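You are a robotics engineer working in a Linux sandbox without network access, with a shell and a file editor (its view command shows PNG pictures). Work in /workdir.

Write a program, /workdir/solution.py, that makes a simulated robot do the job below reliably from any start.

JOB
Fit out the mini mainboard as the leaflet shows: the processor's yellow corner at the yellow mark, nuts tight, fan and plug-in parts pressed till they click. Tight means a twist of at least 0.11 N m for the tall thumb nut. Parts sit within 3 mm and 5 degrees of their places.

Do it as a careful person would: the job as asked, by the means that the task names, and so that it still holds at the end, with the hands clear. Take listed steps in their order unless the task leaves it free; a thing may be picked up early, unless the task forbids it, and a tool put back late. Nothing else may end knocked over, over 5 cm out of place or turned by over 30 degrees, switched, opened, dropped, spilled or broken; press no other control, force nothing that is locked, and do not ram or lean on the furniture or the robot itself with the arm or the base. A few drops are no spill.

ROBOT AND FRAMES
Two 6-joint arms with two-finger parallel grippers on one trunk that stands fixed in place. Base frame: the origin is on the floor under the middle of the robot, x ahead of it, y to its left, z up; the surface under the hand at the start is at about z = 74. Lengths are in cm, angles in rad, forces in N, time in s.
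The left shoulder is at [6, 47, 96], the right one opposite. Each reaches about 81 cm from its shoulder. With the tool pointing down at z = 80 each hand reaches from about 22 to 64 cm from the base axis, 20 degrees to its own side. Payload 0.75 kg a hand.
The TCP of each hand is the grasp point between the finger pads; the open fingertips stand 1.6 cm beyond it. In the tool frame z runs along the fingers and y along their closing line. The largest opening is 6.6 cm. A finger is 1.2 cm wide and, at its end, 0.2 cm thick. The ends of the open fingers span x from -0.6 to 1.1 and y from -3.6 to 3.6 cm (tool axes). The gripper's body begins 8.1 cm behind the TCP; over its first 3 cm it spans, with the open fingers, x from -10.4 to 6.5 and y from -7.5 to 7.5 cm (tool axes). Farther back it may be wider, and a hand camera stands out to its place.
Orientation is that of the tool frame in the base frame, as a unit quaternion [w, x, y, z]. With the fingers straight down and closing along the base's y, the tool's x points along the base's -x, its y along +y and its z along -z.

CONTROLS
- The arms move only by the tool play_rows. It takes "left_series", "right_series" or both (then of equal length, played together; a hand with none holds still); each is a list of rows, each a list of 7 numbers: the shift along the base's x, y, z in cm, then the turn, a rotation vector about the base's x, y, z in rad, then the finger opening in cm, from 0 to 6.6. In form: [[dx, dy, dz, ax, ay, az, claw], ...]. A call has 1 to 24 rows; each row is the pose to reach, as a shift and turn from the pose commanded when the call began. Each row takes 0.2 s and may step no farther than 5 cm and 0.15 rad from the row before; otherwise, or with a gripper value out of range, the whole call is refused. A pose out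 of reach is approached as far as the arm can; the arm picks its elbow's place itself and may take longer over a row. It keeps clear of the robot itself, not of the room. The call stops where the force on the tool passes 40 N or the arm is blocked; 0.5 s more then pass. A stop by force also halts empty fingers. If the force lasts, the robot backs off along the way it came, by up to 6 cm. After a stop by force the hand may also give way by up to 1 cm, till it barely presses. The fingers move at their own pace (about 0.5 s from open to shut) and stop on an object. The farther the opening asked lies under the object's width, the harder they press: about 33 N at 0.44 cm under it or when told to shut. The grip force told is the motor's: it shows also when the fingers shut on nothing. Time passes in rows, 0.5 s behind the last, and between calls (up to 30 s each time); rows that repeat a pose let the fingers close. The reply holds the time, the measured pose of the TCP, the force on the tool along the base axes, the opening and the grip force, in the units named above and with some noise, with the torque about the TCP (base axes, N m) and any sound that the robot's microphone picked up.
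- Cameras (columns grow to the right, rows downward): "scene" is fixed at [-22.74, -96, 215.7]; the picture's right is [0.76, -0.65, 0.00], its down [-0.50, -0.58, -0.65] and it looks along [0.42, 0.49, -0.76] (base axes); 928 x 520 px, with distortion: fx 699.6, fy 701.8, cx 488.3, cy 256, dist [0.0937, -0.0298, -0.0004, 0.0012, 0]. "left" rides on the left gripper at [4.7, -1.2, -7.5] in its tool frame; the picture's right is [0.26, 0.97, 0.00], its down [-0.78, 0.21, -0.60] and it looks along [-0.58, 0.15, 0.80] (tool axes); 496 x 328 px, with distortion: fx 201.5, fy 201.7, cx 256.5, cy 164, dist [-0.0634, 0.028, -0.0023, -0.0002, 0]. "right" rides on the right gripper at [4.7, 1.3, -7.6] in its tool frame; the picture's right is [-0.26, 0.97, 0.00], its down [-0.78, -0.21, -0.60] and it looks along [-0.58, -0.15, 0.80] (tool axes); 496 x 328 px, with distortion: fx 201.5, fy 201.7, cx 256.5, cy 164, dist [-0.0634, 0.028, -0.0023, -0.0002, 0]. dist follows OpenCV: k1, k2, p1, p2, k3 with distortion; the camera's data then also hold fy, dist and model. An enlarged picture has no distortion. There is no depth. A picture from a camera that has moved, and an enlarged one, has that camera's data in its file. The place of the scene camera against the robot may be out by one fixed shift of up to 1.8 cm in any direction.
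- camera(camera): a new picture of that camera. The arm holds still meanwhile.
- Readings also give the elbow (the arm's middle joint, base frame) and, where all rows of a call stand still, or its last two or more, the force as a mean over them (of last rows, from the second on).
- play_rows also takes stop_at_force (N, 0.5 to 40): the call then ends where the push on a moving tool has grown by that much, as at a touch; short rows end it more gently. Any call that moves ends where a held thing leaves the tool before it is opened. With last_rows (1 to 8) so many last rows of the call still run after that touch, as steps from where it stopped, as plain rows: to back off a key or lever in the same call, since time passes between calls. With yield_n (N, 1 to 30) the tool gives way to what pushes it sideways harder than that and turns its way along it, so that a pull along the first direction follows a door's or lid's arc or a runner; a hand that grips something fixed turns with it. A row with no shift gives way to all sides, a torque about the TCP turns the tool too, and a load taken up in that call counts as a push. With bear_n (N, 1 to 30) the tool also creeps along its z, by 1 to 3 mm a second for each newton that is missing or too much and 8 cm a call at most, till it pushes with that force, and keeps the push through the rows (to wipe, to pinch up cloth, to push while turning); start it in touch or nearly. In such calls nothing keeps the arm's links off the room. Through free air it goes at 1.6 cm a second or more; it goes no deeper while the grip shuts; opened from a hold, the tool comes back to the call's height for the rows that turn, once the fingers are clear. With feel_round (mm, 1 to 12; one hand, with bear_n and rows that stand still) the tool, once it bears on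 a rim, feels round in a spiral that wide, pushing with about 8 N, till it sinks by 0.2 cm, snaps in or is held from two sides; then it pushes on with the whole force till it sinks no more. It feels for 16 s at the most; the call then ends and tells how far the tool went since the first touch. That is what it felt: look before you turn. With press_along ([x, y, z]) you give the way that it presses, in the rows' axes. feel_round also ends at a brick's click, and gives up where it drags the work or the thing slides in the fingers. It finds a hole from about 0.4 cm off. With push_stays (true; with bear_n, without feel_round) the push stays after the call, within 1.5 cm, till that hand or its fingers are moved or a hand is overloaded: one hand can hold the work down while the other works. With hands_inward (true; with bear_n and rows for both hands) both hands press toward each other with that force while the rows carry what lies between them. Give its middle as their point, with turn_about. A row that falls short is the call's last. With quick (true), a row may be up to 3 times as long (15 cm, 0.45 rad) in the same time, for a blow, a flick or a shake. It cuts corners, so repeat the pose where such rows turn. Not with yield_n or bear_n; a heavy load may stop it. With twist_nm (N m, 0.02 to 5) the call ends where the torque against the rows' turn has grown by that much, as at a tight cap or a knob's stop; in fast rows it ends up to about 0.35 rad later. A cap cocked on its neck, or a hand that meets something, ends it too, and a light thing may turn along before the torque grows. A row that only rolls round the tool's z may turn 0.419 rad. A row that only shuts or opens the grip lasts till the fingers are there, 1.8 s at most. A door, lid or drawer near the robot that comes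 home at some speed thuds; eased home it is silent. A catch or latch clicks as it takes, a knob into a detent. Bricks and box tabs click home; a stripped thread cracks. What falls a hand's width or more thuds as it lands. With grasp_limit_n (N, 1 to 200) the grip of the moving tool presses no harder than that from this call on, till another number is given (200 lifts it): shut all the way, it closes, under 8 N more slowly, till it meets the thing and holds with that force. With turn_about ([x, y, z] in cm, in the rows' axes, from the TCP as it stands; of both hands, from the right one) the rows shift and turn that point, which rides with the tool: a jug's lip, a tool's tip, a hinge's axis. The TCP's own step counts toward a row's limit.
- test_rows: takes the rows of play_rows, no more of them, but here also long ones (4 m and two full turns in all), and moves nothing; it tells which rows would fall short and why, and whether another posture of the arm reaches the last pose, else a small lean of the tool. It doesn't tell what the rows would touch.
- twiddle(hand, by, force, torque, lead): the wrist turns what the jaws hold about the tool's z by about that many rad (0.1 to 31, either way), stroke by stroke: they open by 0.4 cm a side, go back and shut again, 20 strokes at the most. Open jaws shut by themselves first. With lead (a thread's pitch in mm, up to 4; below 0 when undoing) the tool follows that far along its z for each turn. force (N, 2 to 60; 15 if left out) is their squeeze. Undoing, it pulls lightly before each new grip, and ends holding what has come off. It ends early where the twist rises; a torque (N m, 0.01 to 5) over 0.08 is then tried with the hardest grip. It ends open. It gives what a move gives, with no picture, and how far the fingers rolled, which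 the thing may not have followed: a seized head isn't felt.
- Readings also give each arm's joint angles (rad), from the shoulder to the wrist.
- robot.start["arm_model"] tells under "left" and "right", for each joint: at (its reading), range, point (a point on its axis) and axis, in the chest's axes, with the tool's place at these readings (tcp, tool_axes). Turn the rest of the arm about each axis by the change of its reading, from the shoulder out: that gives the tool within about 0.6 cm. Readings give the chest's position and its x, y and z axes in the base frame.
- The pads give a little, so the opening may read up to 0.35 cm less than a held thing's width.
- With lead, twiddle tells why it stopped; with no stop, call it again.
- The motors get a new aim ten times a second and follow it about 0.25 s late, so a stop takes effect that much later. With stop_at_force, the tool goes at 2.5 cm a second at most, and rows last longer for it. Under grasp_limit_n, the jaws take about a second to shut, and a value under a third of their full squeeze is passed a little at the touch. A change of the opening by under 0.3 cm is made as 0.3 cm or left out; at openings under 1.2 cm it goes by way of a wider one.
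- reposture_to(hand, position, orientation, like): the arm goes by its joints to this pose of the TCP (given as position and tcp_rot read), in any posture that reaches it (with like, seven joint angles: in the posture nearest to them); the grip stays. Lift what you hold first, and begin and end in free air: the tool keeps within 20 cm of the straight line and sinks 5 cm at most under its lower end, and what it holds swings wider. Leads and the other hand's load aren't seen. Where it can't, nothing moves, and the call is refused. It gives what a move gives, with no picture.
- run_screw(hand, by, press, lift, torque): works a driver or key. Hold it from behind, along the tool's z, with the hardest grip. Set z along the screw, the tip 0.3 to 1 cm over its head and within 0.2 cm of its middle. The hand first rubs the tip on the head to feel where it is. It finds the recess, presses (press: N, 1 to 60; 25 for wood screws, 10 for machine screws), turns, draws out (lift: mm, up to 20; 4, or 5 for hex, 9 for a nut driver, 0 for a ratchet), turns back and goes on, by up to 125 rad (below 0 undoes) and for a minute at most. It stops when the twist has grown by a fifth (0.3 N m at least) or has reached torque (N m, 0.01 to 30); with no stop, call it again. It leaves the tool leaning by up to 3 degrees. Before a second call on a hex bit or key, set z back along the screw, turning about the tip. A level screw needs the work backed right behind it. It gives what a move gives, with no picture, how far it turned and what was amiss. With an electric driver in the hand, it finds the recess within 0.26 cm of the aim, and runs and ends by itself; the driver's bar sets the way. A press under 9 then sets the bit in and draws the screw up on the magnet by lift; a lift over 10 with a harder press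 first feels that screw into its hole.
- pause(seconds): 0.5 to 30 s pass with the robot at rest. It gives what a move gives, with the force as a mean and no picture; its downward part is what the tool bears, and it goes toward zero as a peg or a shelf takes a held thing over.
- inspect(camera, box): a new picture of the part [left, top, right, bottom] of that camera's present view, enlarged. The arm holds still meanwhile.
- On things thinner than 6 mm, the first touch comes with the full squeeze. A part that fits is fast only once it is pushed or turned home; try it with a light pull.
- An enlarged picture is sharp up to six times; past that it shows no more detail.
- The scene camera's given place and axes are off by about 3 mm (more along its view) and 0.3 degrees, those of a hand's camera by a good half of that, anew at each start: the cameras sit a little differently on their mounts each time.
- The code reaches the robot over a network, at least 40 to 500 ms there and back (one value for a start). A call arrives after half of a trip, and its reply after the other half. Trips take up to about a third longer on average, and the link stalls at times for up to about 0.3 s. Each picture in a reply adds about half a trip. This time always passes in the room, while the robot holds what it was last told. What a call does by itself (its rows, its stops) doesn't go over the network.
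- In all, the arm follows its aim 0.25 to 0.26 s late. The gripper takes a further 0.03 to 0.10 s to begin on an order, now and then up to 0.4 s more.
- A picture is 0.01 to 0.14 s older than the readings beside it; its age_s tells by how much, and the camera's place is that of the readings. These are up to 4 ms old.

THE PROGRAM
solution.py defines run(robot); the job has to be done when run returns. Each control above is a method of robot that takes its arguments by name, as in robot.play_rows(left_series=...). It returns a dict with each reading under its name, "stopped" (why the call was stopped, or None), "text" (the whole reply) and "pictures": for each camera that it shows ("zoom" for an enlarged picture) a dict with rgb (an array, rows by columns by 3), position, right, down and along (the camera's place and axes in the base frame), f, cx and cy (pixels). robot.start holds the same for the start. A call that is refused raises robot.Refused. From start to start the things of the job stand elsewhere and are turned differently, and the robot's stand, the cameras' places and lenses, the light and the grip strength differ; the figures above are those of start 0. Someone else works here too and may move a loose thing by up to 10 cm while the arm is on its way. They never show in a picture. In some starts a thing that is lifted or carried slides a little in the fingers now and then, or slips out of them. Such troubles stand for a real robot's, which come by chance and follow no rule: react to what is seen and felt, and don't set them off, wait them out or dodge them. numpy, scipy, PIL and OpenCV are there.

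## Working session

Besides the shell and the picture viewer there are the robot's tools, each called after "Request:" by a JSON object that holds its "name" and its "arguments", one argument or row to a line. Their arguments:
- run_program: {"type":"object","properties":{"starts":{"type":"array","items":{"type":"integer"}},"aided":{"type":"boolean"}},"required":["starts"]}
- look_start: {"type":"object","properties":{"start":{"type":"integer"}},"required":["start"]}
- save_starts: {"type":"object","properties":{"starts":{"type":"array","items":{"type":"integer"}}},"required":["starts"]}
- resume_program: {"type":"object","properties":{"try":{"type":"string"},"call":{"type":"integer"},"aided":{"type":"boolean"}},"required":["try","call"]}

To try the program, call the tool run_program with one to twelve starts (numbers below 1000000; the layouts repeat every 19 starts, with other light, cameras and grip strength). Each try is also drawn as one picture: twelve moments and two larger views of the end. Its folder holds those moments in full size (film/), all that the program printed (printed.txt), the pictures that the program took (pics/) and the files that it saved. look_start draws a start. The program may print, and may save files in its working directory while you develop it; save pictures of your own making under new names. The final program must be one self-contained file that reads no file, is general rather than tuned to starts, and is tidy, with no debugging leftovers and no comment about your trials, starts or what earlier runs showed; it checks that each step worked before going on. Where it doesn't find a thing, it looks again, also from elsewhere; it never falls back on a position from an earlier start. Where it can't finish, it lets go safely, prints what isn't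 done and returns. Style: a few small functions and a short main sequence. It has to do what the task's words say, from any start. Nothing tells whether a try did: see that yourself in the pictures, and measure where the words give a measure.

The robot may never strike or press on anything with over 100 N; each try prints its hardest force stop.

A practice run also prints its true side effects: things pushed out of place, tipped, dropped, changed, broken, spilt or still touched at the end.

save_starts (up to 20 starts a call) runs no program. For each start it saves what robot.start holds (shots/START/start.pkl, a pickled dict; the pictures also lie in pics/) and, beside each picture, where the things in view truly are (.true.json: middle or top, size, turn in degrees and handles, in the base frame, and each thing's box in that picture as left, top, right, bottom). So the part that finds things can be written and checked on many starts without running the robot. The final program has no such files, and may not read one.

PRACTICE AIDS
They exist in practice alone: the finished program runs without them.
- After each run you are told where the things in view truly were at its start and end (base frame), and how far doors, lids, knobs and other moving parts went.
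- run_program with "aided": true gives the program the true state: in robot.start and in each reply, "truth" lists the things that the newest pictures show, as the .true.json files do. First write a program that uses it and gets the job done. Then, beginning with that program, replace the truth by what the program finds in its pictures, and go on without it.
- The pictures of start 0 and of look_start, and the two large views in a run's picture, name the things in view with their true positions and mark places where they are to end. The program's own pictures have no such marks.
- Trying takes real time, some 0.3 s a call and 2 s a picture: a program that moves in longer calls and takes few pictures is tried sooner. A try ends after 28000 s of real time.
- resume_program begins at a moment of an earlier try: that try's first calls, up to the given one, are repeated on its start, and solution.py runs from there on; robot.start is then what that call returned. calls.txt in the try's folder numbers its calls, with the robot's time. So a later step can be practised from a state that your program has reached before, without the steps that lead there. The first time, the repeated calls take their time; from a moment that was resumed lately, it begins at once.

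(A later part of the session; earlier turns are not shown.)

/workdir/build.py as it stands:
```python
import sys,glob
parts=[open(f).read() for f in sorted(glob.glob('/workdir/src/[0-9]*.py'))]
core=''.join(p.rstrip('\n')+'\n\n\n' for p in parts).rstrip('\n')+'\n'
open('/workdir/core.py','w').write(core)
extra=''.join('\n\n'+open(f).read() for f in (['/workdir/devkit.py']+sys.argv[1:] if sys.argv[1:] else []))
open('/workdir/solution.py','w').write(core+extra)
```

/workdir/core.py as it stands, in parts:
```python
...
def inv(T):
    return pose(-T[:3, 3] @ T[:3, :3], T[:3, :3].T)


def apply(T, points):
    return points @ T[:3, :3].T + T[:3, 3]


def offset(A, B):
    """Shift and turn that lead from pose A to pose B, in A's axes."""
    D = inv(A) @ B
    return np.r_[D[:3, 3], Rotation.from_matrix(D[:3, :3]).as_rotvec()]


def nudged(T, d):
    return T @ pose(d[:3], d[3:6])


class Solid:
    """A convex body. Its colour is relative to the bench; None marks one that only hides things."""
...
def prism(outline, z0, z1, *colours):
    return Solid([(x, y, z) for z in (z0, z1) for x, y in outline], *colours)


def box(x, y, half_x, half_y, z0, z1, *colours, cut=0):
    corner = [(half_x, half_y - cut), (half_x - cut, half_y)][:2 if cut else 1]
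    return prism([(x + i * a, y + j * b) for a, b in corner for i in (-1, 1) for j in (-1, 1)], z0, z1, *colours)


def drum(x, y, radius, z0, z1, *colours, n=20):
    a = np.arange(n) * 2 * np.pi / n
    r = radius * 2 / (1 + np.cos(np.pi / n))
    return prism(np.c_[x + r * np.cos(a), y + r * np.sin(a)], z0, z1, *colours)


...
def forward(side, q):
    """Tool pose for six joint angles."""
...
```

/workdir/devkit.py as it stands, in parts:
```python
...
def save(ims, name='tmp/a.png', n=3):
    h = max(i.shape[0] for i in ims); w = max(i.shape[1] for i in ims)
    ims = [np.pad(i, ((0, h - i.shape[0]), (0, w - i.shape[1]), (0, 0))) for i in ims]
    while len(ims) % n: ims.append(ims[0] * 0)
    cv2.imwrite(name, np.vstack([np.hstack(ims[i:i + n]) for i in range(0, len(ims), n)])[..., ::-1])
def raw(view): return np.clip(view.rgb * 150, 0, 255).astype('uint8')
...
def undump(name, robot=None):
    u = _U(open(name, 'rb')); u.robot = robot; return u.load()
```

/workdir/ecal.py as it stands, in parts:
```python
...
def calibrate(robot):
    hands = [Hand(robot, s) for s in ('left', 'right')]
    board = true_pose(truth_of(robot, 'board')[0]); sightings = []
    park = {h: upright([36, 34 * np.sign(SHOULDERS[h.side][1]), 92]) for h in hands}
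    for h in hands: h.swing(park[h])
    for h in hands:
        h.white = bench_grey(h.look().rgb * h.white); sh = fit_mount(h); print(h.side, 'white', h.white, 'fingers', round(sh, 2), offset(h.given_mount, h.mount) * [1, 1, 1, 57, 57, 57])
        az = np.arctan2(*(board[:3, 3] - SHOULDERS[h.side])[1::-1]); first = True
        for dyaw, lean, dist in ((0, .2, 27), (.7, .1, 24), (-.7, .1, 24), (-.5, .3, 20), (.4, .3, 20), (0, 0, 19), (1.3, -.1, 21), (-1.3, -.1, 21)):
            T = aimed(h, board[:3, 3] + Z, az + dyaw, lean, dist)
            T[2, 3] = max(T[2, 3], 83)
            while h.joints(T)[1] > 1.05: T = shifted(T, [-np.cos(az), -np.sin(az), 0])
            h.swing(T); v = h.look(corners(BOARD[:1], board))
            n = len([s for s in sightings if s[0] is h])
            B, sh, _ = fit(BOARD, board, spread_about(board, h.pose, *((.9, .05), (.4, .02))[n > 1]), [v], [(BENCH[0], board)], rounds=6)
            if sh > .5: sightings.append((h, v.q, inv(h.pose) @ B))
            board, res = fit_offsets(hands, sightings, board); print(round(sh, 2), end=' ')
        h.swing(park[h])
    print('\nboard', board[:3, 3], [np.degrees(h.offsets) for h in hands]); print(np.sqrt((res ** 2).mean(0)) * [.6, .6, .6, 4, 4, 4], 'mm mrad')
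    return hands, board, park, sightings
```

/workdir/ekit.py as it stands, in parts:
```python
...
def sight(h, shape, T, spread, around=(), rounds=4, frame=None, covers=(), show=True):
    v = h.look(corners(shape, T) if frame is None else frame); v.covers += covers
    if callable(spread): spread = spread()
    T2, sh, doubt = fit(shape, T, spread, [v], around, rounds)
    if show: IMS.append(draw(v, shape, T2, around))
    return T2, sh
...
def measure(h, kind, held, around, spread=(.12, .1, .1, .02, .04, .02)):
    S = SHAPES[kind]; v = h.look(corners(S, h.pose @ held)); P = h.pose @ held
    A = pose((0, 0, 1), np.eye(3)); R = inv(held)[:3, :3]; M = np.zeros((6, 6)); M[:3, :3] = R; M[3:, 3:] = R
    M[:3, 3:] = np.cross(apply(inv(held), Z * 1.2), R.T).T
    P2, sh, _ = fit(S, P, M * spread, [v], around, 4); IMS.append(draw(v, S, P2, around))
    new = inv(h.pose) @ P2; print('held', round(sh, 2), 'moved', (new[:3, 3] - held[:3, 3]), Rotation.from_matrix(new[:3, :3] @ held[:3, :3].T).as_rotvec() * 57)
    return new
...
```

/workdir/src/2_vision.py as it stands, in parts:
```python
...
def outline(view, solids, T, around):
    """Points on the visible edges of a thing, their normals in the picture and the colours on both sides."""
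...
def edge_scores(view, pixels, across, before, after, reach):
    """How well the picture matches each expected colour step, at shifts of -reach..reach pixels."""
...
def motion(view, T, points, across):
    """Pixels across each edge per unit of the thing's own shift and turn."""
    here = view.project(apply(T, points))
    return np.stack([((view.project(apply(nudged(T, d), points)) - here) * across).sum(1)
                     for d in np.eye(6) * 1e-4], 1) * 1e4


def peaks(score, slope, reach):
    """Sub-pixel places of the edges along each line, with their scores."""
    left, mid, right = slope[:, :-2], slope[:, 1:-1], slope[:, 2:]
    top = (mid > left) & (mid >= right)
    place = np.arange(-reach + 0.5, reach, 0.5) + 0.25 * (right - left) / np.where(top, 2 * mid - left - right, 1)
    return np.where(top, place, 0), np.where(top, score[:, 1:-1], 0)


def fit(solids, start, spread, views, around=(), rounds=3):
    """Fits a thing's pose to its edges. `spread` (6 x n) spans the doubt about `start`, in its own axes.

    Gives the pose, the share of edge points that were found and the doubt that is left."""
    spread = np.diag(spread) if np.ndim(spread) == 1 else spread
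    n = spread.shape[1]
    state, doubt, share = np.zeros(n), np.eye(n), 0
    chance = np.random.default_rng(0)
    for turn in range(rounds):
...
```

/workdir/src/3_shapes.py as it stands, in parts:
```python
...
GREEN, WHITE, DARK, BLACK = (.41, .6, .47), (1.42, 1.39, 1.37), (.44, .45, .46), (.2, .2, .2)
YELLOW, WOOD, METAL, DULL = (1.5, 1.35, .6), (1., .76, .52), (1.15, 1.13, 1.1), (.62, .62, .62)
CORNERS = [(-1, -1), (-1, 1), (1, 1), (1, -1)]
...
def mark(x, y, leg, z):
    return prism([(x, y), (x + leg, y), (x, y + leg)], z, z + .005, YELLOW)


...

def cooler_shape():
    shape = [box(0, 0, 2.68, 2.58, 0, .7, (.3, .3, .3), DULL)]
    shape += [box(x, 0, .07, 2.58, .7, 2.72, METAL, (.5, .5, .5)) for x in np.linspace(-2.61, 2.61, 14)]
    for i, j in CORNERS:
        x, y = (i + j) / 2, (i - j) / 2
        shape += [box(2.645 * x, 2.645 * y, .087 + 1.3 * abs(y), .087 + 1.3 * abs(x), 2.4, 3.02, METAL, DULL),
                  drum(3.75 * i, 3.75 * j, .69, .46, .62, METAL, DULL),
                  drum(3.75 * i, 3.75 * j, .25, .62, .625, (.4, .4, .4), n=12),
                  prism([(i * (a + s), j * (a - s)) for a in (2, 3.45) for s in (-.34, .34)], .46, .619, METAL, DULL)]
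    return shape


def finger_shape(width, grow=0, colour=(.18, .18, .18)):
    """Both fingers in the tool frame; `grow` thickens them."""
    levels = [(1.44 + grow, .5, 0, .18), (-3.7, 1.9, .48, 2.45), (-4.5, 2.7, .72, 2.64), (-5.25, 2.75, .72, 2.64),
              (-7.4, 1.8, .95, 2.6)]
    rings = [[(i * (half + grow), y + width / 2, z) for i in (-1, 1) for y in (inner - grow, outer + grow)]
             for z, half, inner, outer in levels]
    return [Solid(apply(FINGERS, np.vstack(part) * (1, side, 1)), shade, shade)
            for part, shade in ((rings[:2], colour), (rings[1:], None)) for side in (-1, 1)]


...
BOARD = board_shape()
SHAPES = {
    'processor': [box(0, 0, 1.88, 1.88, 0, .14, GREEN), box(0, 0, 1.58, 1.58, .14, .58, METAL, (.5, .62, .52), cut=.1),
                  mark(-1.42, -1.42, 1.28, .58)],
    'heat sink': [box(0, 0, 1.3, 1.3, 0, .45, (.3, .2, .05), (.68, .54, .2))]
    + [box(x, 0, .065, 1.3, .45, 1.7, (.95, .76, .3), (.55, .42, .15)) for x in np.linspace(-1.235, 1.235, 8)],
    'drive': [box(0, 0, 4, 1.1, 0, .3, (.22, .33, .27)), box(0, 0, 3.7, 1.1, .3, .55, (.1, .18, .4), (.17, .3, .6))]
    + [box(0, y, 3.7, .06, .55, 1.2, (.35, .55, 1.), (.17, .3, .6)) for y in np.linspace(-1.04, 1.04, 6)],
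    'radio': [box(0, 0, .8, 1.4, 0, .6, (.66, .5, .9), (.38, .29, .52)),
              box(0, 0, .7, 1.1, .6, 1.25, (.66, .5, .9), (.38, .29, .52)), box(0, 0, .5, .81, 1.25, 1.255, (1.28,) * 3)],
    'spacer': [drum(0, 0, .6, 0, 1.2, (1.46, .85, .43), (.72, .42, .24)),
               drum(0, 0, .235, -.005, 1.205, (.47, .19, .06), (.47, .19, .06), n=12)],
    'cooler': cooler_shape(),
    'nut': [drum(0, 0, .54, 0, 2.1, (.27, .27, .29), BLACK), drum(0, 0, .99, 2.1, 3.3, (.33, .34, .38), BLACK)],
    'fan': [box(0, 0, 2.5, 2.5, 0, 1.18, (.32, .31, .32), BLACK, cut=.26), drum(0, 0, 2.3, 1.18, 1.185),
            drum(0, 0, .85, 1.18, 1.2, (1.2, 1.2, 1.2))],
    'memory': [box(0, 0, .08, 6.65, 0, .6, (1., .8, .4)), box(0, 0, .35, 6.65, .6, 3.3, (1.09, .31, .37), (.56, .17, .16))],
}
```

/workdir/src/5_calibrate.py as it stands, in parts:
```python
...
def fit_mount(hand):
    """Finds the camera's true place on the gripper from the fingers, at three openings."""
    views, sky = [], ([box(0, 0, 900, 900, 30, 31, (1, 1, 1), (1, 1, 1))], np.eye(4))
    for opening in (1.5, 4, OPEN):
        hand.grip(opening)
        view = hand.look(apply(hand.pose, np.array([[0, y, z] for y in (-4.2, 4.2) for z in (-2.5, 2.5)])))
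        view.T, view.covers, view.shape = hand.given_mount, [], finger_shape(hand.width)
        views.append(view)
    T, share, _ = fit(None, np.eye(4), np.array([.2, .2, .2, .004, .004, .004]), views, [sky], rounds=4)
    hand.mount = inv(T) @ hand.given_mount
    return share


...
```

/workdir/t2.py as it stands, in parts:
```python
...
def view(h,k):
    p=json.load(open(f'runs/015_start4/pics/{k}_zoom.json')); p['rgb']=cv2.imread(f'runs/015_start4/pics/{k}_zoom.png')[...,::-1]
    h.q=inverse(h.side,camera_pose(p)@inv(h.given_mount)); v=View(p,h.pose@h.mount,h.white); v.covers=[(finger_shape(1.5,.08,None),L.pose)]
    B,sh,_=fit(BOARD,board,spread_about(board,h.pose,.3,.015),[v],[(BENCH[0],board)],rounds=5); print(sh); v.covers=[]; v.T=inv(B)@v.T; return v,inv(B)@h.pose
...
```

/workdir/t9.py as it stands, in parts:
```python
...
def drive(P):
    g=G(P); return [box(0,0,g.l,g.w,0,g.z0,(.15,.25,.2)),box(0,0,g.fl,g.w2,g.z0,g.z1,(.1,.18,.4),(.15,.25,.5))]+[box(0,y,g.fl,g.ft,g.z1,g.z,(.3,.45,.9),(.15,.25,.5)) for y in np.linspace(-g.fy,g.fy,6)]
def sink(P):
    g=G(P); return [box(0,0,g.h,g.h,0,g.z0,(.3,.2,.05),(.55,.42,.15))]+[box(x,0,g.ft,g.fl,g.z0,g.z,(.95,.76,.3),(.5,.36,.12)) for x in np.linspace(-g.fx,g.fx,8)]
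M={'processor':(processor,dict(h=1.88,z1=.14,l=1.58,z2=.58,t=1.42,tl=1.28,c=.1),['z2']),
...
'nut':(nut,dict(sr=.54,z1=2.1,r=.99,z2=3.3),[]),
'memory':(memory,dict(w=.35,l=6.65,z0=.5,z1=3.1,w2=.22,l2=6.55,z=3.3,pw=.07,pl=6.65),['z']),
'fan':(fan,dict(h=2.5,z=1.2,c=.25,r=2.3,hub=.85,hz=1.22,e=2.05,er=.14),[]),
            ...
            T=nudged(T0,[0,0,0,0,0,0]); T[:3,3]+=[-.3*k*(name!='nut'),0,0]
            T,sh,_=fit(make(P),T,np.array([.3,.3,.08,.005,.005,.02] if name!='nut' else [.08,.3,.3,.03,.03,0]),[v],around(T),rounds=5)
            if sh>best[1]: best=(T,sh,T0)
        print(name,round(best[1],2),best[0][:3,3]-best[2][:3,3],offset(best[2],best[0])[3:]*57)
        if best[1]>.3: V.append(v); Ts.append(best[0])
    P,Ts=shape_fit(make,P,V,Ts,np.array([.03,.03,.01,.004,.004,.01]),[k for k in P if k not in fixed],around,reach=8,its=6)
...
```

```bash
cd /workdir && python3 - <<'EOF'
s=open('src/2_vision.py').read()
a=s.index('def fit(')
s=s[:a]+'''def reliance(view, T, rows, across):
    """Weights of edge points. Those on one side of one solid share their error, so they share one vote."""
    group = rows[:, 6].astype(int) * 4 + np.rint(np.arctan2(*across.T) * 4 / np.pi).astype(int) % 4
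    distance = np.linalg.norm(apply(T, rows[:, :3]) - view.T[:3, 3], axis=1)
    return 2 / (np.bincount(group)[group] + 12) / (.4 ** 2 + (.012 * view.f / distance) ** 2)


def fit(solids, start, spread, views, around=(), rounds=4):
    """Fits a thing's pose to its edges. `spread` (6 x n) spans the doubt about `start`, in its own axes.

    Gives the pose and the share of its edges that were found."""
    spread = np.diag(spread) if np.ndim(spread) == 1 else spread
    n = spread.shape[1]
    state, share = np.zeros(n), 0
    for turn in range(rounds):
        T = nudged(start, spread @ state)
        edges = [(view, *outline(view, solids or view.shape, T, around)) for view in views]
        edges = [e for e in edges if len(e[1])]
        if sum(len(e[1]) for e in edges) < 12:
            return T, 0
        J = np.vstack([motion(view, T, rows[:, :3], across) for view, rows, _, across, *_ in edges]) @ spread
        trust = np.concatenate([reliance(view, T, rows, across) for view, rows, _, across, *_ in edges])
        width = 0.35 ** turn
        reach = int(np.clip(3 * width * np.percentile(np.linalg.norm(J, axis=1), 80), 4, 60))
        score, slope = map(np.vstack, zip(*[edge_scores(e[0], *e[2:], reach) for e in edges]))
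        move = search(score, J, trust, state, width, reach) if turn < rounds - 1 else np.zeros(n)
        place, worth = peaks(score, slope, reach)
        for tolerance in (3, 2, 1.5, 1.5, 1.2, 1.2):
            miss = place - (J @ move)[:, None]
            weight = worth / (1 + (miss / tolerance) ** 2) ** 2
            best = np.arange(len(J)), weight.argmax(1)
            weight, miss = weight[best] * trust, miss[best]
            move += np.linalg.solve(J.T @ (J * weight[:, None]) + np.eye(n), J.T @ (weight * miss) - state - move)
        state = state + move
        share = np.average((np.abs(miss) < 1.5) & (worth[best] > 0.25), weights=trust)
    return nudged(start, spread @ state), share


def search(score, J, trust, state, width, reach):
    """The move that lays most edge points on matching steps, by ever narrower random sampling."""
    chance = np.random.default_rng(0)
    some = chance.choice(len(J), 300, p=trust / trust.sum())
    score, J = score[some], J[some]
    score = cv2.dilate(score.astype(np.float32), np.ones((1, 3)))
    moves = chance.normal(size=(1500, len(state))) * width
    moves[0] = 0
    for blur in (reach / 6, reach / 12, reach / 24, 0.3):
        soft = cv2.GaussianBlur(score, (0, 1), 2 * max(blur, 0.3), borderType=cv2.BORDER_CONSTANT)
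        columns = np.clip(np.rint((moves @ J.T + reach) * 2).astype(int), 0, score.shape[1] - 1)
        worth = soft[np.arange(len(J)), columns].mean(1)
        worth *= 1 - 0.008 * ((state + moves) ** 2).sum(1)
        elite = moves[np.argsort(-worth)[:30]]
        sharpness = J.T @ J / len(J) / max(blur, 0.5) ** 2 + np.eye(len(state)) * 4 / width ** 2
        jumps = chance.normal(size=(900, len(state))) @ np.linalg.cholesky(np.linalg.inv(sharpness)).T
        moves = np.vstack([elite, np.repeat(elite, 30, 0) + jumps])
    return elite[0]
'''
open('src/2_vision.py','w').write(s)
import re
for f in ('src/5_calibrate.py','ecal.py','ekit.py','t9.py'):
    s=open(f).read()
    s=s.replace('T, share, _ = fit','T, share = fit').replace('B, sh, _ = fit','B, sh = fit').replace('T2, sh, doubt = fit','T2, sh = fit').replace('P2, sh, _ = fit','P2, sh = fit').replace('T,sh,_=fit','T,sh=fit')
    s=s.replace("if best[1]>.3","if best[1]>.1")
    open(f,'w').write(s)
EOF
python3 build.py; python3 t9.py spacer memory drive sink | grep -v '^('; python3 -c "
import cv2,numpy as np
cv2.imwrite('tmp/a.png',np.vstack([cv2.imread(f'tmp/m_{n}.png')[:324*k] for n,k in (('sink',1),('drive',1),('memory',2))]))"
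```

```text
spacer 0.72 [-0.19 -0.17  0.05] [-0.01 -0.01 -0.01]
spacer 0.74 [-0.14 -0.17  0.03] [-0. -0. -0.]
spacer 0.57 [-0.14 -0.17  0.02] [-0. -0.  0.]
spacer 0.72 [-0.13 -0.21  0.01] [ 0.   -0.03 -0.02]
spacer 0.59 [-0.14 -0.14  0.02] [-0.    0.01  0.  ]
spacer 0.53 [-0.18 -0.18  0.01] [-0.  0.  0.]
inl 0.97 r=0.623 z=1.198 hr=0.242
[[45.94 45.97 45.97 45.96 45.95 45.93]
 [35.54 35.56 35.5  35.51 35.55 35.53]
 [74.04 74.02 74.03 74.02 74.02 74.02]]
memory 0.49 [-0.79  0.08 -0.03] [-0.02  0.    0.18]
memory 0.69 [-0.78  0.05 -0.02] [ 0.01  0.01 -0.  ]
memory 0.77 [ 0.1  -0.05  0.  ] [-0.    0.   -0.09]
memory 0.89 [-0.14  0.02 -0.01] [ 0.   -0.   -0.02]
memory 0.65 [-0.14 -0.09 -0.  ] [ 0.   -0.01  0.18]
memory 0.75 [-0.63 -0.   -0.01] [-0.    0.   -0.04]
memory 0.65 [-0.75  0.1  -0.06] [-0.04  0.01  0.23]
memory 0.69 [-0.8   0.03 -0.02] [-0.    0.02 -0.  ]
memory 0.79 [-0.73 -0.03 -0.05] [-0.04  0.   -0.05]
memory 0.78 [-0.1   0.02  0.  ] [-0.   -0.   -0.01]
memory 0.72 [-0.15 -0.11  0.01] [ 0.   -0.01  0.21]
memory 0.85 [-0.63 -0.01 -0.02] [ 0.  0. -0.]
inl 0.83 w=0.338 l=6.623? z0=0.651? z1=3.077? w2=0.198 l2=6.543? pw=0.070? pl=6.650?
[[ 34.91  34.93  35.79  35.56  35.55  35.05  34.83  34.82  34.85  35.48  35.43  34.95]
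 [ -9.72  -9.77  -9.84  -9.78  -9.88  -9.81 -13.92 -13.99 -14.01 -13.99 -14.09 -14.01]
 [ 74.56  74.58  74.6   74.59  74.6   74.59  74.54  74.58  74.55  74.61  74.61  74.58]]
drive 0.55 [-0.43 -0.01  0.  ] [ 0.01  0.03 -0.29]
drive 0.36 [-0.48  0.01  0.02] [ 0.    0.04 -0.15]
drive 0.5 [-0.36 -0.06  0.01] [ 0.02 -0.03 -0.31]
drive 0.5 [-0.37 -0.01 -0.02] [ 0.02 -0.02 -0.45]
drive 0.31 [-0.46 -0.02  0.02] [ 0.01 -0.01  0.22]
drive 0.33 [-0.21 -0.04 -0.02] [-0.01  0.01 -0.18]
inl 0.83 l=3.966 w=0.890 z0=0.439? fl=3.770 w2=1.012 z1=0.999? ft=0.059 fy=0.865
[[ 33.21  33.49  33.28  33.5   33.47  33.63]
 [-25.57 -25.54 -25.67 -25.51 -25.61 -25.61]
 [ 74.01  74.02  74.    73.97  74.01  73.98]]
heat sink 0.31 [-0.44  0.03 -0.02] [-0.04  0.03 -0.59]
heat sink 0.28 [-0.49 -0.01 -0.01] [-0.01  0.04 -0.49]
heat sink 0.25 [-0.3  -0.1  -0.02] [ 0.03  0.01 -0.17]
heat sink 0.15 [-0.41  0.04  0.01] [ 0.01 -0.   -0.07]
heat sink 0.18 [-0.49 -0.1  -0.  ] [ 0.01 -0.02 -0.51]
heat sink 0.26 [-0.28 -0.09  0.  ] [-0.01  0.01 -0.35]
inl 0.46 h=1.265 z0=0.543 ft=0.059 fl=1.293 fx=1.258 z=1.716
[[ 27.64  27.63  27.79  27.64  27.59  27.83]
 [-21.48 -21.53 -21.56 -21.47 -21.61 -21.61]
 [ 73.98  73.96  74.    74.02  73.99  74.01]]
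```

View /workdir/tmp/a.png

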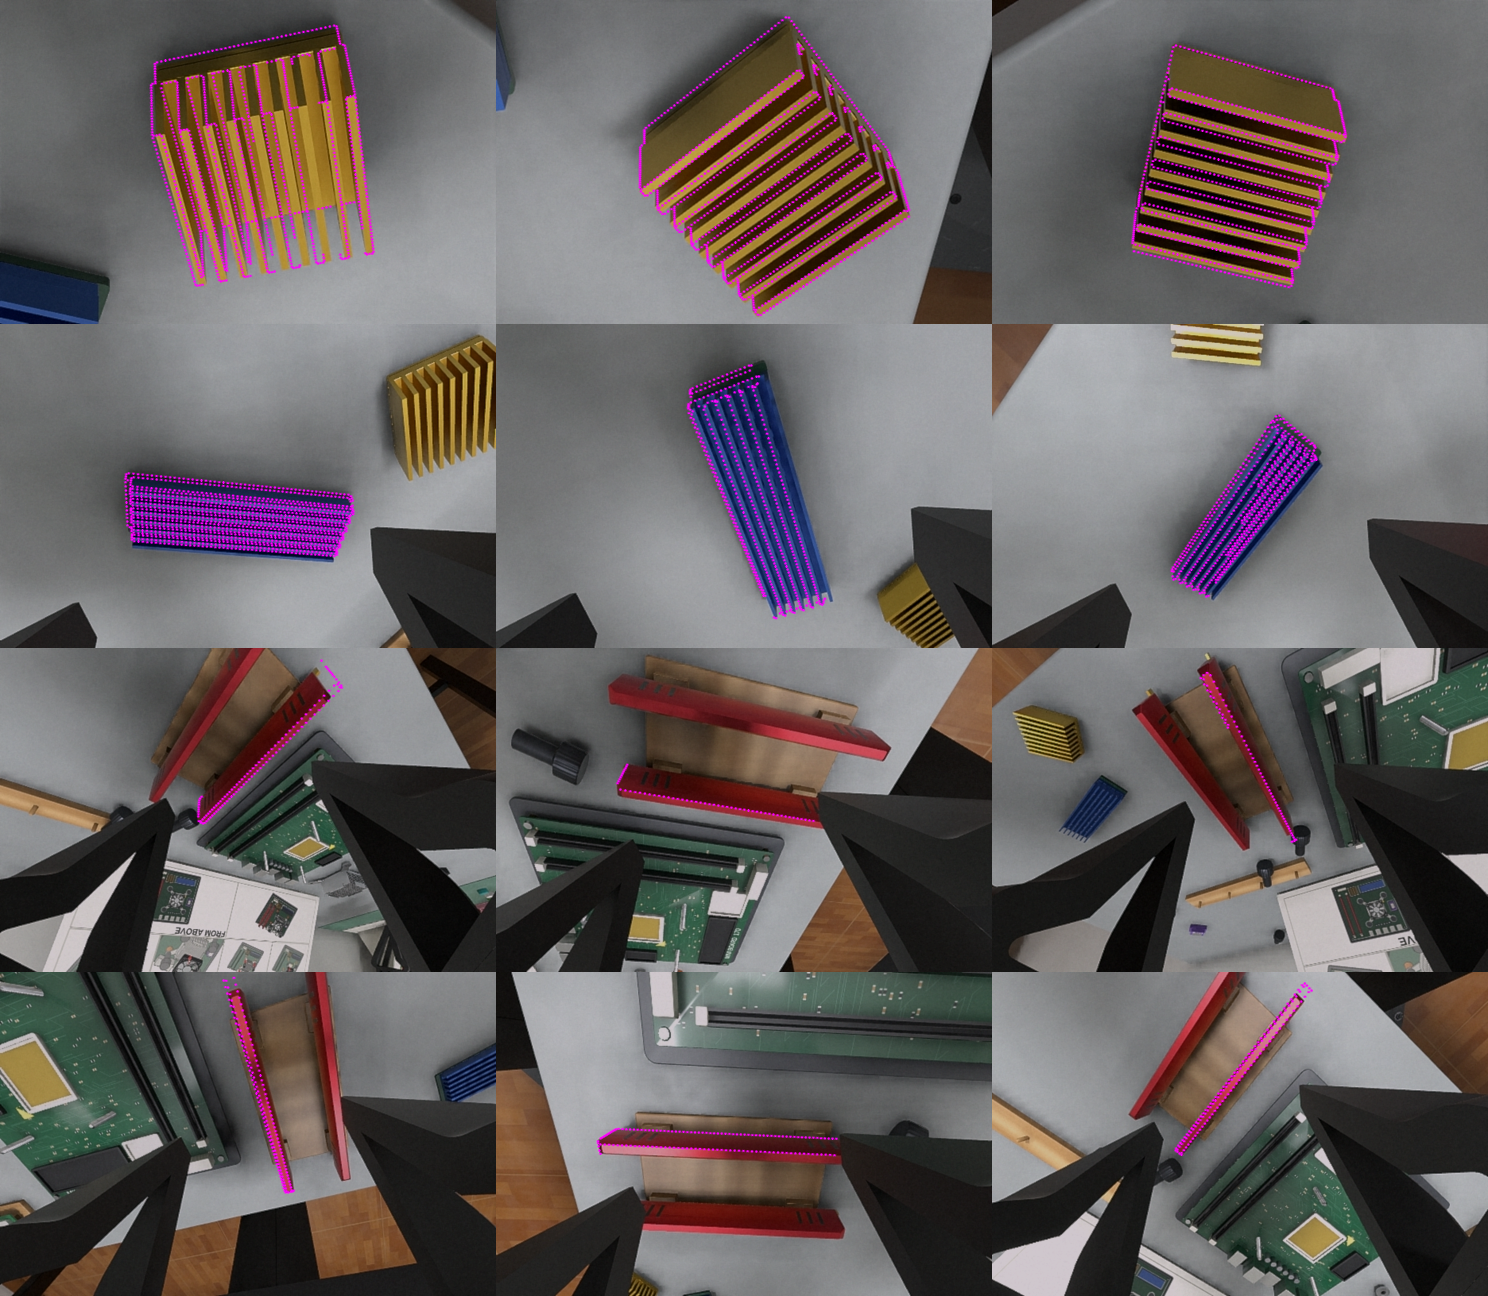

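```bash
cd /workdir && cat > t8.py <<'EOF'
exec(open('core.py').read()); exec(open('devkit.py').read()); exec(open('ecal.py').read())
D=undump('runs/021_start4/o.pkl')
for t,v in D: v.rgb=v.rgb.astype('float32')*1.25
def crop(i,x0,y0,w,h): return cv2.resize(raw(D[i][1])[y0:y0+h,x0:x0+w],(496,400),interpolation=cv2.INTER_CUBIC)
save([crop(47,100,20,330,270),crop(49,110,20,330,270),crop(42,150,20,340,304),crop(25,130,0,150,120),crop(23,240,0,150,120),crop(24,100,10,150,120)],n=3)
EOF
python3 t8.py
```

```text
(no output)
```

View /workdir/tmp/a.png

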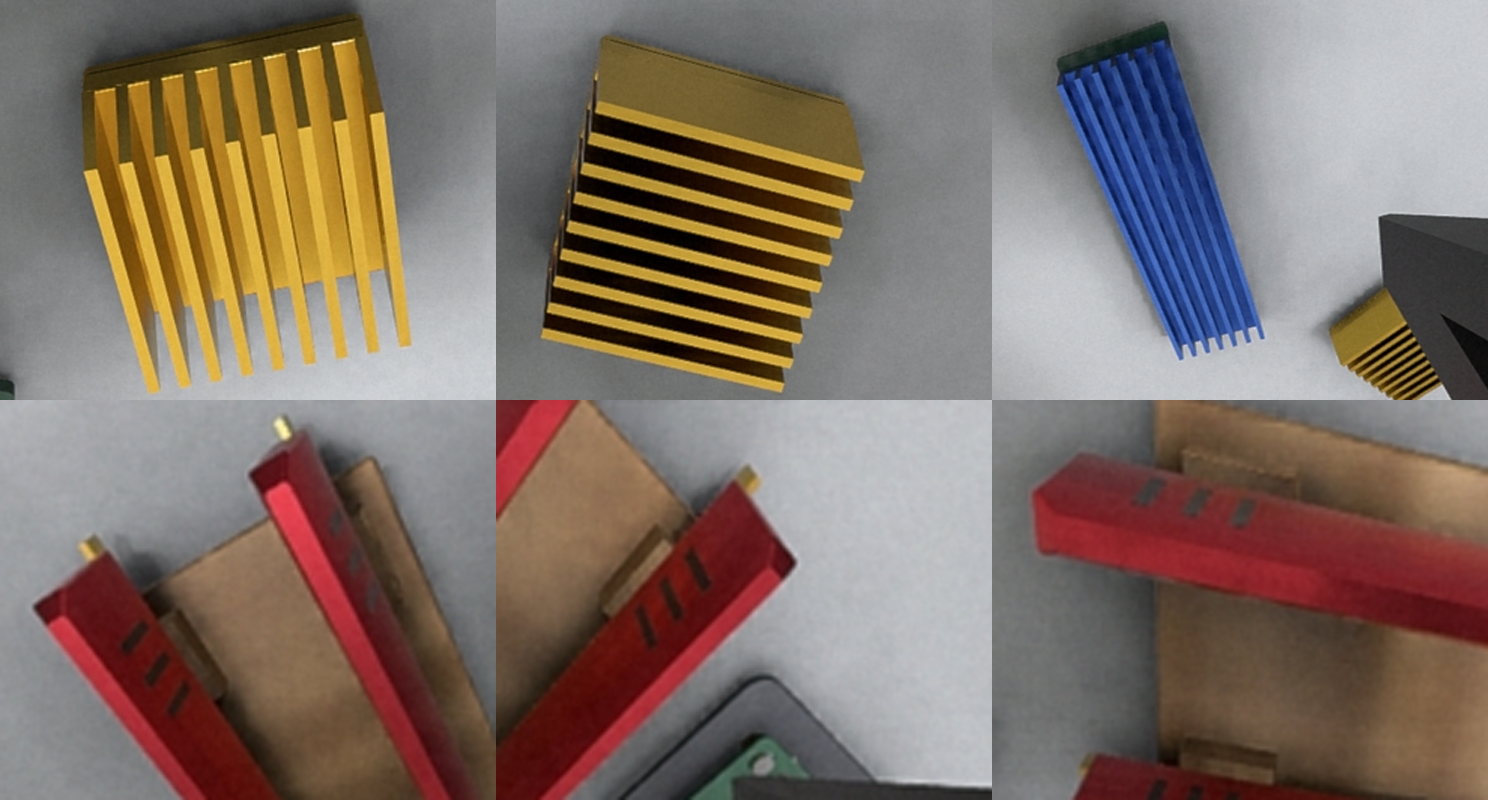

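```bash
cd /workdir && sed -i 's/np.linspace(-g.fx,g.fx,8)/np.linspace(-g.fx,g.fx,9)/; s/np.linspace(-g.fy,g.fy,6)/np.linspace(-g.fy,g.fy,7)/; s/dict(w=.35,l=6.65,z0=.5,z1=3.1,w2=.22,l2=6.55/dict(w=.35,l=6.35,z0=.65,z1=3.08,w2=.2,l2=6.2/; s/(.95,.76,.3),(.5,.36,.12)/(1.15,.9,.3),(.55,.4,.12)/' t9.py && python3 t9.py memory drive sink cooler | grep -v '^(0.[0-9]*, 0.[0-9]*, 0.[0-9]*) [12] '; python3 -c "
import cv2,numpy as np
cv2.imwrite('tmp/a.png',np.vstack([cv2.imread(f'tmp/m_{n}.png')[:324*k] for n,k in (('cooler',2),('memory',1))]))"
```

```text
cooler 0.55 [-0.21 -0.15  0.01] [ 0.08 -0.04 -0.6 ]
cooler 0.64 [-0.23 -0.16  0.01] [ 0.12  0.06 -0.64]
cooler 0.65 [-0.24 -0.16  0.05] [ 0.02 -0.11 -0.61]
cooler 0.64 [-0.2  -0.19  0.03] [-0.05  0.08 -0.64]
cooler 0.76 [-0.22 -0.17  0.06] [-0.14 -0.14 -0.62]
cooler 0.75 [-0.26 -0.17  0.04] [ 0.07 -0.19 -0.66]
inl 0.51 bx=2.716? by=2.584 b1=0.811? ft=0.069 fx=2.634 fz=2.793 t=2.650 tw=0.092 tl=1.389 t0=2.397 tz=3.020 r=0.688 hr=0.250 e0=0.106? e1=0.625 w=0.341
[[46.09 46.07 46.06 46.1  46.08 46.04]
 [20.35 20.34 20.34 20.31 20.33 20.33]
 [74.01 74.01 74.05 74.03 74.06 74.04]]
(0.3, 0.3, 0.3) 5 [0.77 0.77 0.78] [0.21 0.19 0.2 ]
(0.4, 0.4, 0.4) 6 [0.42 0.42 0.44] [0.1  0.1  0.11]
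(0.5, 0.5, 0.5) 6 [0.66 0.65 0.67] [0.08 0.08 0.08]
(0.62, 0.62, 0.62) 6 [0.65 0.65 0.67] [0.13 0.13 0.13]
(1.15, 1.13, 1.1) 6 [1.05 1.03 1.06] [0.06 0.06 0.07]
memory 0.77 [-0.41  0.08 -0.04] [-0.04  0.04  0.12]
memory 0.91 [-0.5   0.02 -0.01] [-0.02  0.03  0.05]
memory 0.68 [-0.25 -0.02 -0.01] [ 0.   -0.   -0.03]
memory 0.84 [-0.49  0.03 -0.01] [ 0.01 -0.    0.03]
memory 0.67 [-0.41 -0.05  0.01] [ 0.   -0.01  0.27]
memory 0.8 [-0.3  -0.01  0.01] [ 0.    0.   -0.04]
memory 0.64 [-0.6   0.05 -0.03] [-0.02  0.    0.02]
memory 0.9 [-0.51 -0.01 -0.01] [-0.03  0.02  0.01]
memory 0.81 [-0.29 -0.03 -0.06] [-0.08 -0.   -0.09]
memory 0.88 [-0.47  0.02 -0.01] [ 0.01 -0.    0.06]
memory 0.64 [-0.37 -0.06  0.  ] [-0.   -0.    0.17]
memory 0.77 [-0.3  -0.01  0.01] [0.   0.   0.01]
inl 0.92 w=0.339 l=6.356 z0=0.697? z1=3.104? w2=0.199 l2=6.133? pw=0.061? pl=6.636?
[[ 35.28  35.2   35.43  35.2   35.3   35.41  35.02  35.08  35.27  35.11  35.17  35.31]
 [ -9.72  -9.78  -9.82  -9.77  -9.86  -9.82 -13.95 -14.01 -14.03 -13.97 -14.08 -14.02]
 [ 74.56  74.59  74.59  74.59  74.61  74.61  74.57  74.59  74.53  74.59  74.6   74.61]]
(0.42, 0.35, 0.18) 3 [0.51 0.27 0.23] [0.03 0.05 0.05]
(0.5, 0.12, 0.13) 10 [0.54 0.2  0.18] [0.07 0.07 0.07]
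(0.73, 0.2, 0.23) 12 [0.6  0.15 0.17] [0.06 0.06 0.06]
(0.9, 0.25, 0.3) 12 [1.03 0.3  0.36] [0.19 0.12 0.14]
drive 0.79 [-0.48  0.12  0.01] [-0.04  0.03 -0.33]
drive 0.74 [-0.49  0.01  0.03] [-0.01  0.09 -0.24]
drive 0.72 [-0.37 -0.07  0.03] [ 0.03 -0.05 -0.37]
drive 0.59 [-0.45 -0.   -0.01] [-0.01 -0.   -0.4 ]
drive 0.42 [-0.5  -0.04 -0.  ] [-0.01 -0.01 -0.41]
drive 0.72 [-0.34 -0.03  0.01] [-0.   -0.01 -0.36]
inl 0.84 l=3.961 w=1.039 z0=0.369? fl=3.758 w2=1.127 z1=1.149 ft=0.060 fy=1.038
[[ 33.34  33.31  33.43  33.34  33.3   33.47]
 [-25.54 -25.58 -25.62 -25.57 -25.66 -25.64]
 [ 74.    74.01  74.03  74.    74.    74.01]]
(0.1, 0.18, 0.4) 6 [0.1  0.22 0.5 ] [0.08 0.12 0.17]
(0.15, 0.25, 0.2) 5 [0.27 0.4  0.37] [0.23 0.23 0.24]
(0.15, 0.25, 0.5) 5 [0.28 0.35 0.56] [0.08 0.06 0.05]
(0.3, 0.45, 0.9) 6 [0.41 0.58 0.96] [0.06 0.09 0.12]
heat sink 0.6 [-0.44  0.05 -0.04] [-0.06  0.04 -0.59]
heat sink 0.76 [-0.49 -0.02  0.01] [-0.02  0.06 -0.67]
heat sink 0.72 [-0.36 -0.04  0.02] [ 0.04 -0.07 -0.6 ]
heat sink 0.59 [-0.47  0.04  0.02] [ 0.01  0.02 -0.79]
heat sink 0.43 [-0.5  -0.09 -0.  ] [ 0.04 -0.03 -0.52]
heat sink 0.48 [-0.31 -0.06 -0.02] [ 0.02 -0.05 -0.34]
inl 0.82 h=1.280 z0=0.144? ft=0.060 fl=1.298 fx=1.241 z=1.680?
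[[ 27.66  27.6   27.76  27.62  27.6   27.79]
 [-21.44 -21.51 -21.54 -21.47 -21.59 -21.55]
 [ 73.96  74.01  74.03  74.03  73.99  73.98]]
(0.3, 0.2, 0.05) 4 [0.85 0.65 0.26] [0.21 0.16 0.14]
(0.55, 0.4, 0.12) 6 [0.46 0.29 0.02] [0.11 0.08 0.04]
(0.55, 0.42, 0.15) 4 [0.44 0.4  0.31] [0.11 0.1  0.1 ]
(1.15, 0.9, 0.3) 6 [1.13 0.91 0.35] [0.16 0.2  0.25]
```

View /workdir/tmp/a.png

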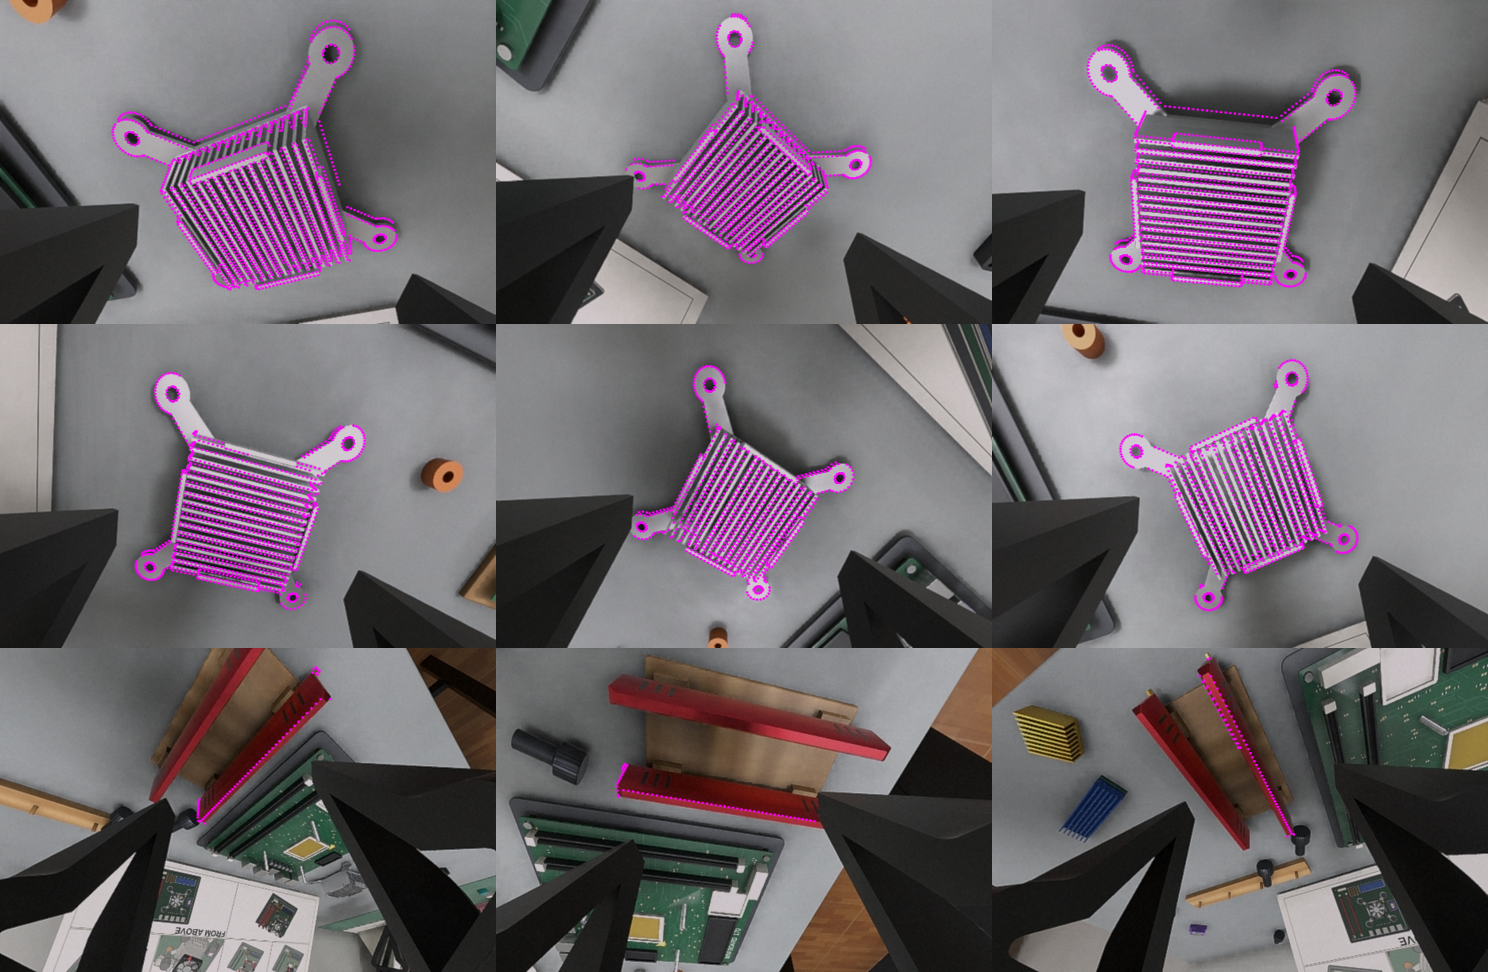

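```bash
cd /workdir && python3 - <<'EOF'
s=open('src/3_shapes.py').read()
a=s.index('def cooler_shape'); b=s.index('def finger_shape')
s=s[:a]+'''def cooler_shape():
    shape = [box(0, 0, 2.7, 2.58, .46, .8, DULL, DULL), box(0, 0, 1.5, 1.5, 0, .46)]
    shape += [box(x, 0, .07, 2.58, .8, 2.79, METAL, (.55, .55, .55)) for x in np.linspace(-2.63, 2.63, 14)]
    for i, j in CORNERS:
        x, y = (i + j) / 2, (i - j) / 2
        shape += [box(2.65 * x, 2.65 * y, .09 + 1.3 * abs(y), .09 + 1.3 * abs(x), 2.4, 3.02, METAL, DULL),
                  drum(3.75 * i, 3.75 * j, .69, .46, .62, METAL, DULL),
                  drum(3.75 * i, 3.75 * j, .25, .62, .625, (.4, .4, .4), n=12),
                  prism([(i * (a + s), j * (a - s)) for a in (2, 3.45) for s in (-.34, .34)], .46, .619, METAL, DULL)]
    return shape


'''+s[b:]
a=s.index('SHAPES = {')
s=s[:a]+'''SHAPES = {
    'processor': [box(0, 0, 1.88, 1.88, 0, .135, (.38, .63, .46)),
                  box(0, 0, 1.58, 1.58, .135, .58, METAL, (.45, .6, .5), cut=.11), mark(-1.425, -1.425, 1.275, .58)],
    'heat sink': [box(0, 0, 1.3, 1.3, 0, .5, (.7, .5, .15), (.5, .38, .14))]
    + [box(x, 0, .06, 1.3, .5, 1.69, (1.15, .9, .33), (.5, .35, .1)) for x in np.linspace(-1.24, 1.24, 9)],
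    'drive': [box(0, 0, 3.99, 1.09, 0, .35, (.18, .28, .23)), box(0, 0, 3.76, 1.1, .35, .7, (.1, .2, .48), (.2, .3, .55))]
    + [box(0, y, 3.76, .06, .7, 1.2, (.38, .55, .96), (.15, .27, .55)) for y in np.linspace(-1.04, 1.04, 7)],
    'radio': [box(0, 0, .8, 1.4, 0, .6, (.66, .5, .9), (.38, .29, .52)),
              box(0, 0, .7, 1.1, .6, 1.25, (.66, .5, .9), (.38, .29, .52)), box(0, 0, .5, .81, 1.25, 1.255, (1.28,) * 3)],
    'spacer': [drum(0, 0, .615, 0, 1.2, (1.42, .87, .48), (.8, .45, .25)),
               drum(0, 0, .24, -.005, 1.205, (.48, .2, .08), (.48, .2, .08), n=12)],
    'cooler': cooler_shape(),
    'nut': [drum(0, 0, .54, 0, 2.1, (.27, .27, .29), BLACK), drum(0, 0, .985, 2.1, 3.3, (.33, .34, .38), BLACK)],
    'fan': [box(0, 0, 2.5, 2.5, 0, 1.2, (.38, .38, .39), (.25, .25, .26), cut=.25), drum(0, 0, 2.3, 1.2, 1.205),
            drum(0, 0, .85, 1.2, 1.21, (1.25, 1.25, 1.25))]
    + [drum(2.065 * i, 2.065 * j, .155, 1.2, 1.205, (.09, .09, .09), n=10) for i, j in CORNERS],
    'memory': [Solid([(i * x, j * y, z) for x, y, z in ((.34, 6.35, .68), (.34, 6.35, 3.1), (.2, 6.15, 3.3)) for i, j in CORNERS],
                     (1., .3, .35), (.52, .14, .15)), box(0, 0, .07, 6.65, 0, .68, (1., .8, .4))],
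}
'''
open('src/3_shapes.py','w').write(s)
EOF
python3 build.py; cat > t10.py <<'EOF'
exec(open('core.py').read()); exec(open('devkit.py').read()); exec(open('ecal.py').read())
hands,board,park,n,S=undump('runs/021_start4/cal.pkl')
def trial(ex):
    def place(x): return nudged(board,np.r_[x[0],x[1],0,0,0,x[2]])
    def misfit(x):
        p=x[3:].reshape(2,-1); rows=[x[:3]/(5,5,.2),(p[:,:6]/.04).ravel(),p[:,6:].ravel()]
        for h,q,seen in S:
            o=p[hands.index(h)]; e=o[6:]*ex
            qq=q+o[:6]+np.r_[0,e[6]*np.sin(q[1]+.196),e[7]*np.cos(q[1]+q[2]-np.pi/2),0,e[8]*np.cos(q[1]+q[2]+q[4]-np.pi/2),0]+e[9:15]*q
            tool=nudged(forward(h.side,qq),e[:6])
            rows.append(offset(tool,place(x)@inv(seen))/(.06,.06,.06,.004,.004,.004))
        return np.concatenate(rows)
    x=least_squares(misfit,np.zeros(3+42),loss='soft_l1',f_scale=3).x
    r=misfit(x)[45:].reshape(-1,6)*[.6,.6,.6,4,4,4]; p=x[3:].reshape(2,-1)
    print(place(x)[:2,3],np.sqrt((r[:8]**2).mean(0)),np.sqrt((r[8:]**2).mean(0)))
    for o in p: print('    ',np.degrees(o[:6]),(o[6:]*ex*np.r_[[1]*3,[57]*12])[ex>0])
    return r
z=np.zeros(15)
print(trial(z))
for idx,s in (([0,1,2],.3),([3,4,5],.02),([6,7,8],.03),([9,10,11,12,13,14],.02)):
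    e=z.copy(); e[idx]=s; trial(e)
print(np.array([q for h,q,s in S]))
EOF
python3 t10.py
```

```text
[40.42  2.76] [0.25 0.35 0.22 1.46 1.17 0.51] [1.16 1.49 1.09 8.   6.4  2.35]
     [-0.93 -0.1   0.11  1.55  0.05 -1.87] []
     [ 1.13  0.05  0.35 -3.07  0.41  2.7 ] []
[[-0.18 -0.86 -0.   -2.91  0.75 -0.35]
 [ 0.15  0.22 -0.38  1.18 -0.31  0.02]
 [ 0.13  0.1   0.18 -0.25  1.06  0.14]
 [ 0.22 -0.31  0.16 -1.4   0.96  0.85]
 [-0.05 -0.03 -0.17  2.08  1.16  0.31]
 [-0.27 -0.08  0.01  0.44  0.61  0.17]
 [-0.35 -0.25 -0.24 -0.86  2.34 -0.73]
 [ 0.44  0.1   0.32  0.16 -1.01 -0.73]
 [ 0.94  4.    2.88 21.29 -7.08  3.99]
 [-2.38 -0.61 -0.23  0.43 13.95  1.42]
 [ 0.16  0.23  0.19 -1.56  2.1  -1.16]
 [ 0.39 -0.69  0.15  1.23  1.53  0.94]
 [-0.92 -0.83 -0.72  4.28  7.38  2.54]
 [ 0.7  -0.36 -0.34 -0.24  0.64 -2.  ]
 [ 1.64  0.26  0.15  1.31 -2.51 -3.13]
 [ 0.2   0.25 -0.62 -5.86  3.91 -1.96]]
[40.39  2.72] [0.18 0.38 0.23 1.57 1.16 0.52] [1.13 1.51 1.04 7.81 6.5  2.38]
     [-0.96 -0.03  0.04  1.56  0.04 -2.01] [ 0.   -0.04 -0.04]
     [ 1.11 -0.11  0.41 -3.07  0.5   2.57] [0.05 0.   0.12]
[40.47  2.78] [0.24 0.33 0.22 1.41 0.91 0.54] [1.17 1.47 1.1  7.57 6.06 2.13]
     [-0.87 -0.12  0.13  1.54 -0.01 -1.44] [-0.01  0.07 -0.35]
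     [ 1.08  0.05  0.35 -3.01  0.27  2.13] [0.12 0.21 0.51]
[40.47  2.76] [0.24 0.34 0.22 1.6  1.13 0.49] [1.16 1.47 0.77 7.78 6.77 2.39]
     [-0.89 -0.06  0.17  1.55  0.08 -1.85] [ 0.   -0.16  0.11]
     [ 1.09  0.82 -0.95 -3.07  0.41  2.64] [-0.85  1.25 -0.  ]
[40.45  2.73] [0.24 0.35 0.22 1.54 1.12 0.48] [1.19 1.46 0.79 7.82 6.62 2.33]
     [-0.92 -0.06 -0.24  1.55  0.1  -1.86] [ 0.01  0.1   0.13 -0.1   0.03  0.  ]
     [ 0.94  0.61  0.95 -3.08  0.67  2.65] [ 0.15 -0.76 -0.49  0.11 -0.28 -0.01]
[[-0.93  0.37  1.56  0.01  1.01 -0.03]
 [-1.    0.64  1.18  0.05  1.26 -0.81]
 [-0.82  0.59  1.25 -0.1   1.23  0.82]
 [-0.78  0.53  1.55 -0.27  0.83  0.78]
 [-0.99  0.52  1.56  0.16  0.8  -0.57]
 [-0.9   0.79  1.04 -0.03  1.32  0.03]
 [-0.88  0.89  0.78 -0.12  1.5  -1.24]
 [-0.91  0.82  0.91  0.07  1.43  1.3 ]
 [ 0.99  0.54  1.28 -0.    1.12  0.02]
 [ 0.86  0.79  0.87  0.14  1.41 -0.83]
 [ 1.03  0.82  0.82  0.    1.42  0.73]
 [ 1.05  0.68  1.27 -0.15  0.94  0.65]
 [ 0.86  0.64  1.34  0.24  0.88 -0.63]
 [ 0.95  1.02  0.58  0.06  1.52 -0.06]
 [ 0.96  0.99  0.59 -0.04  1.59 -1.33]
 [ 0.93  0.97  0.62  0.16  1.57  1.24]]
```

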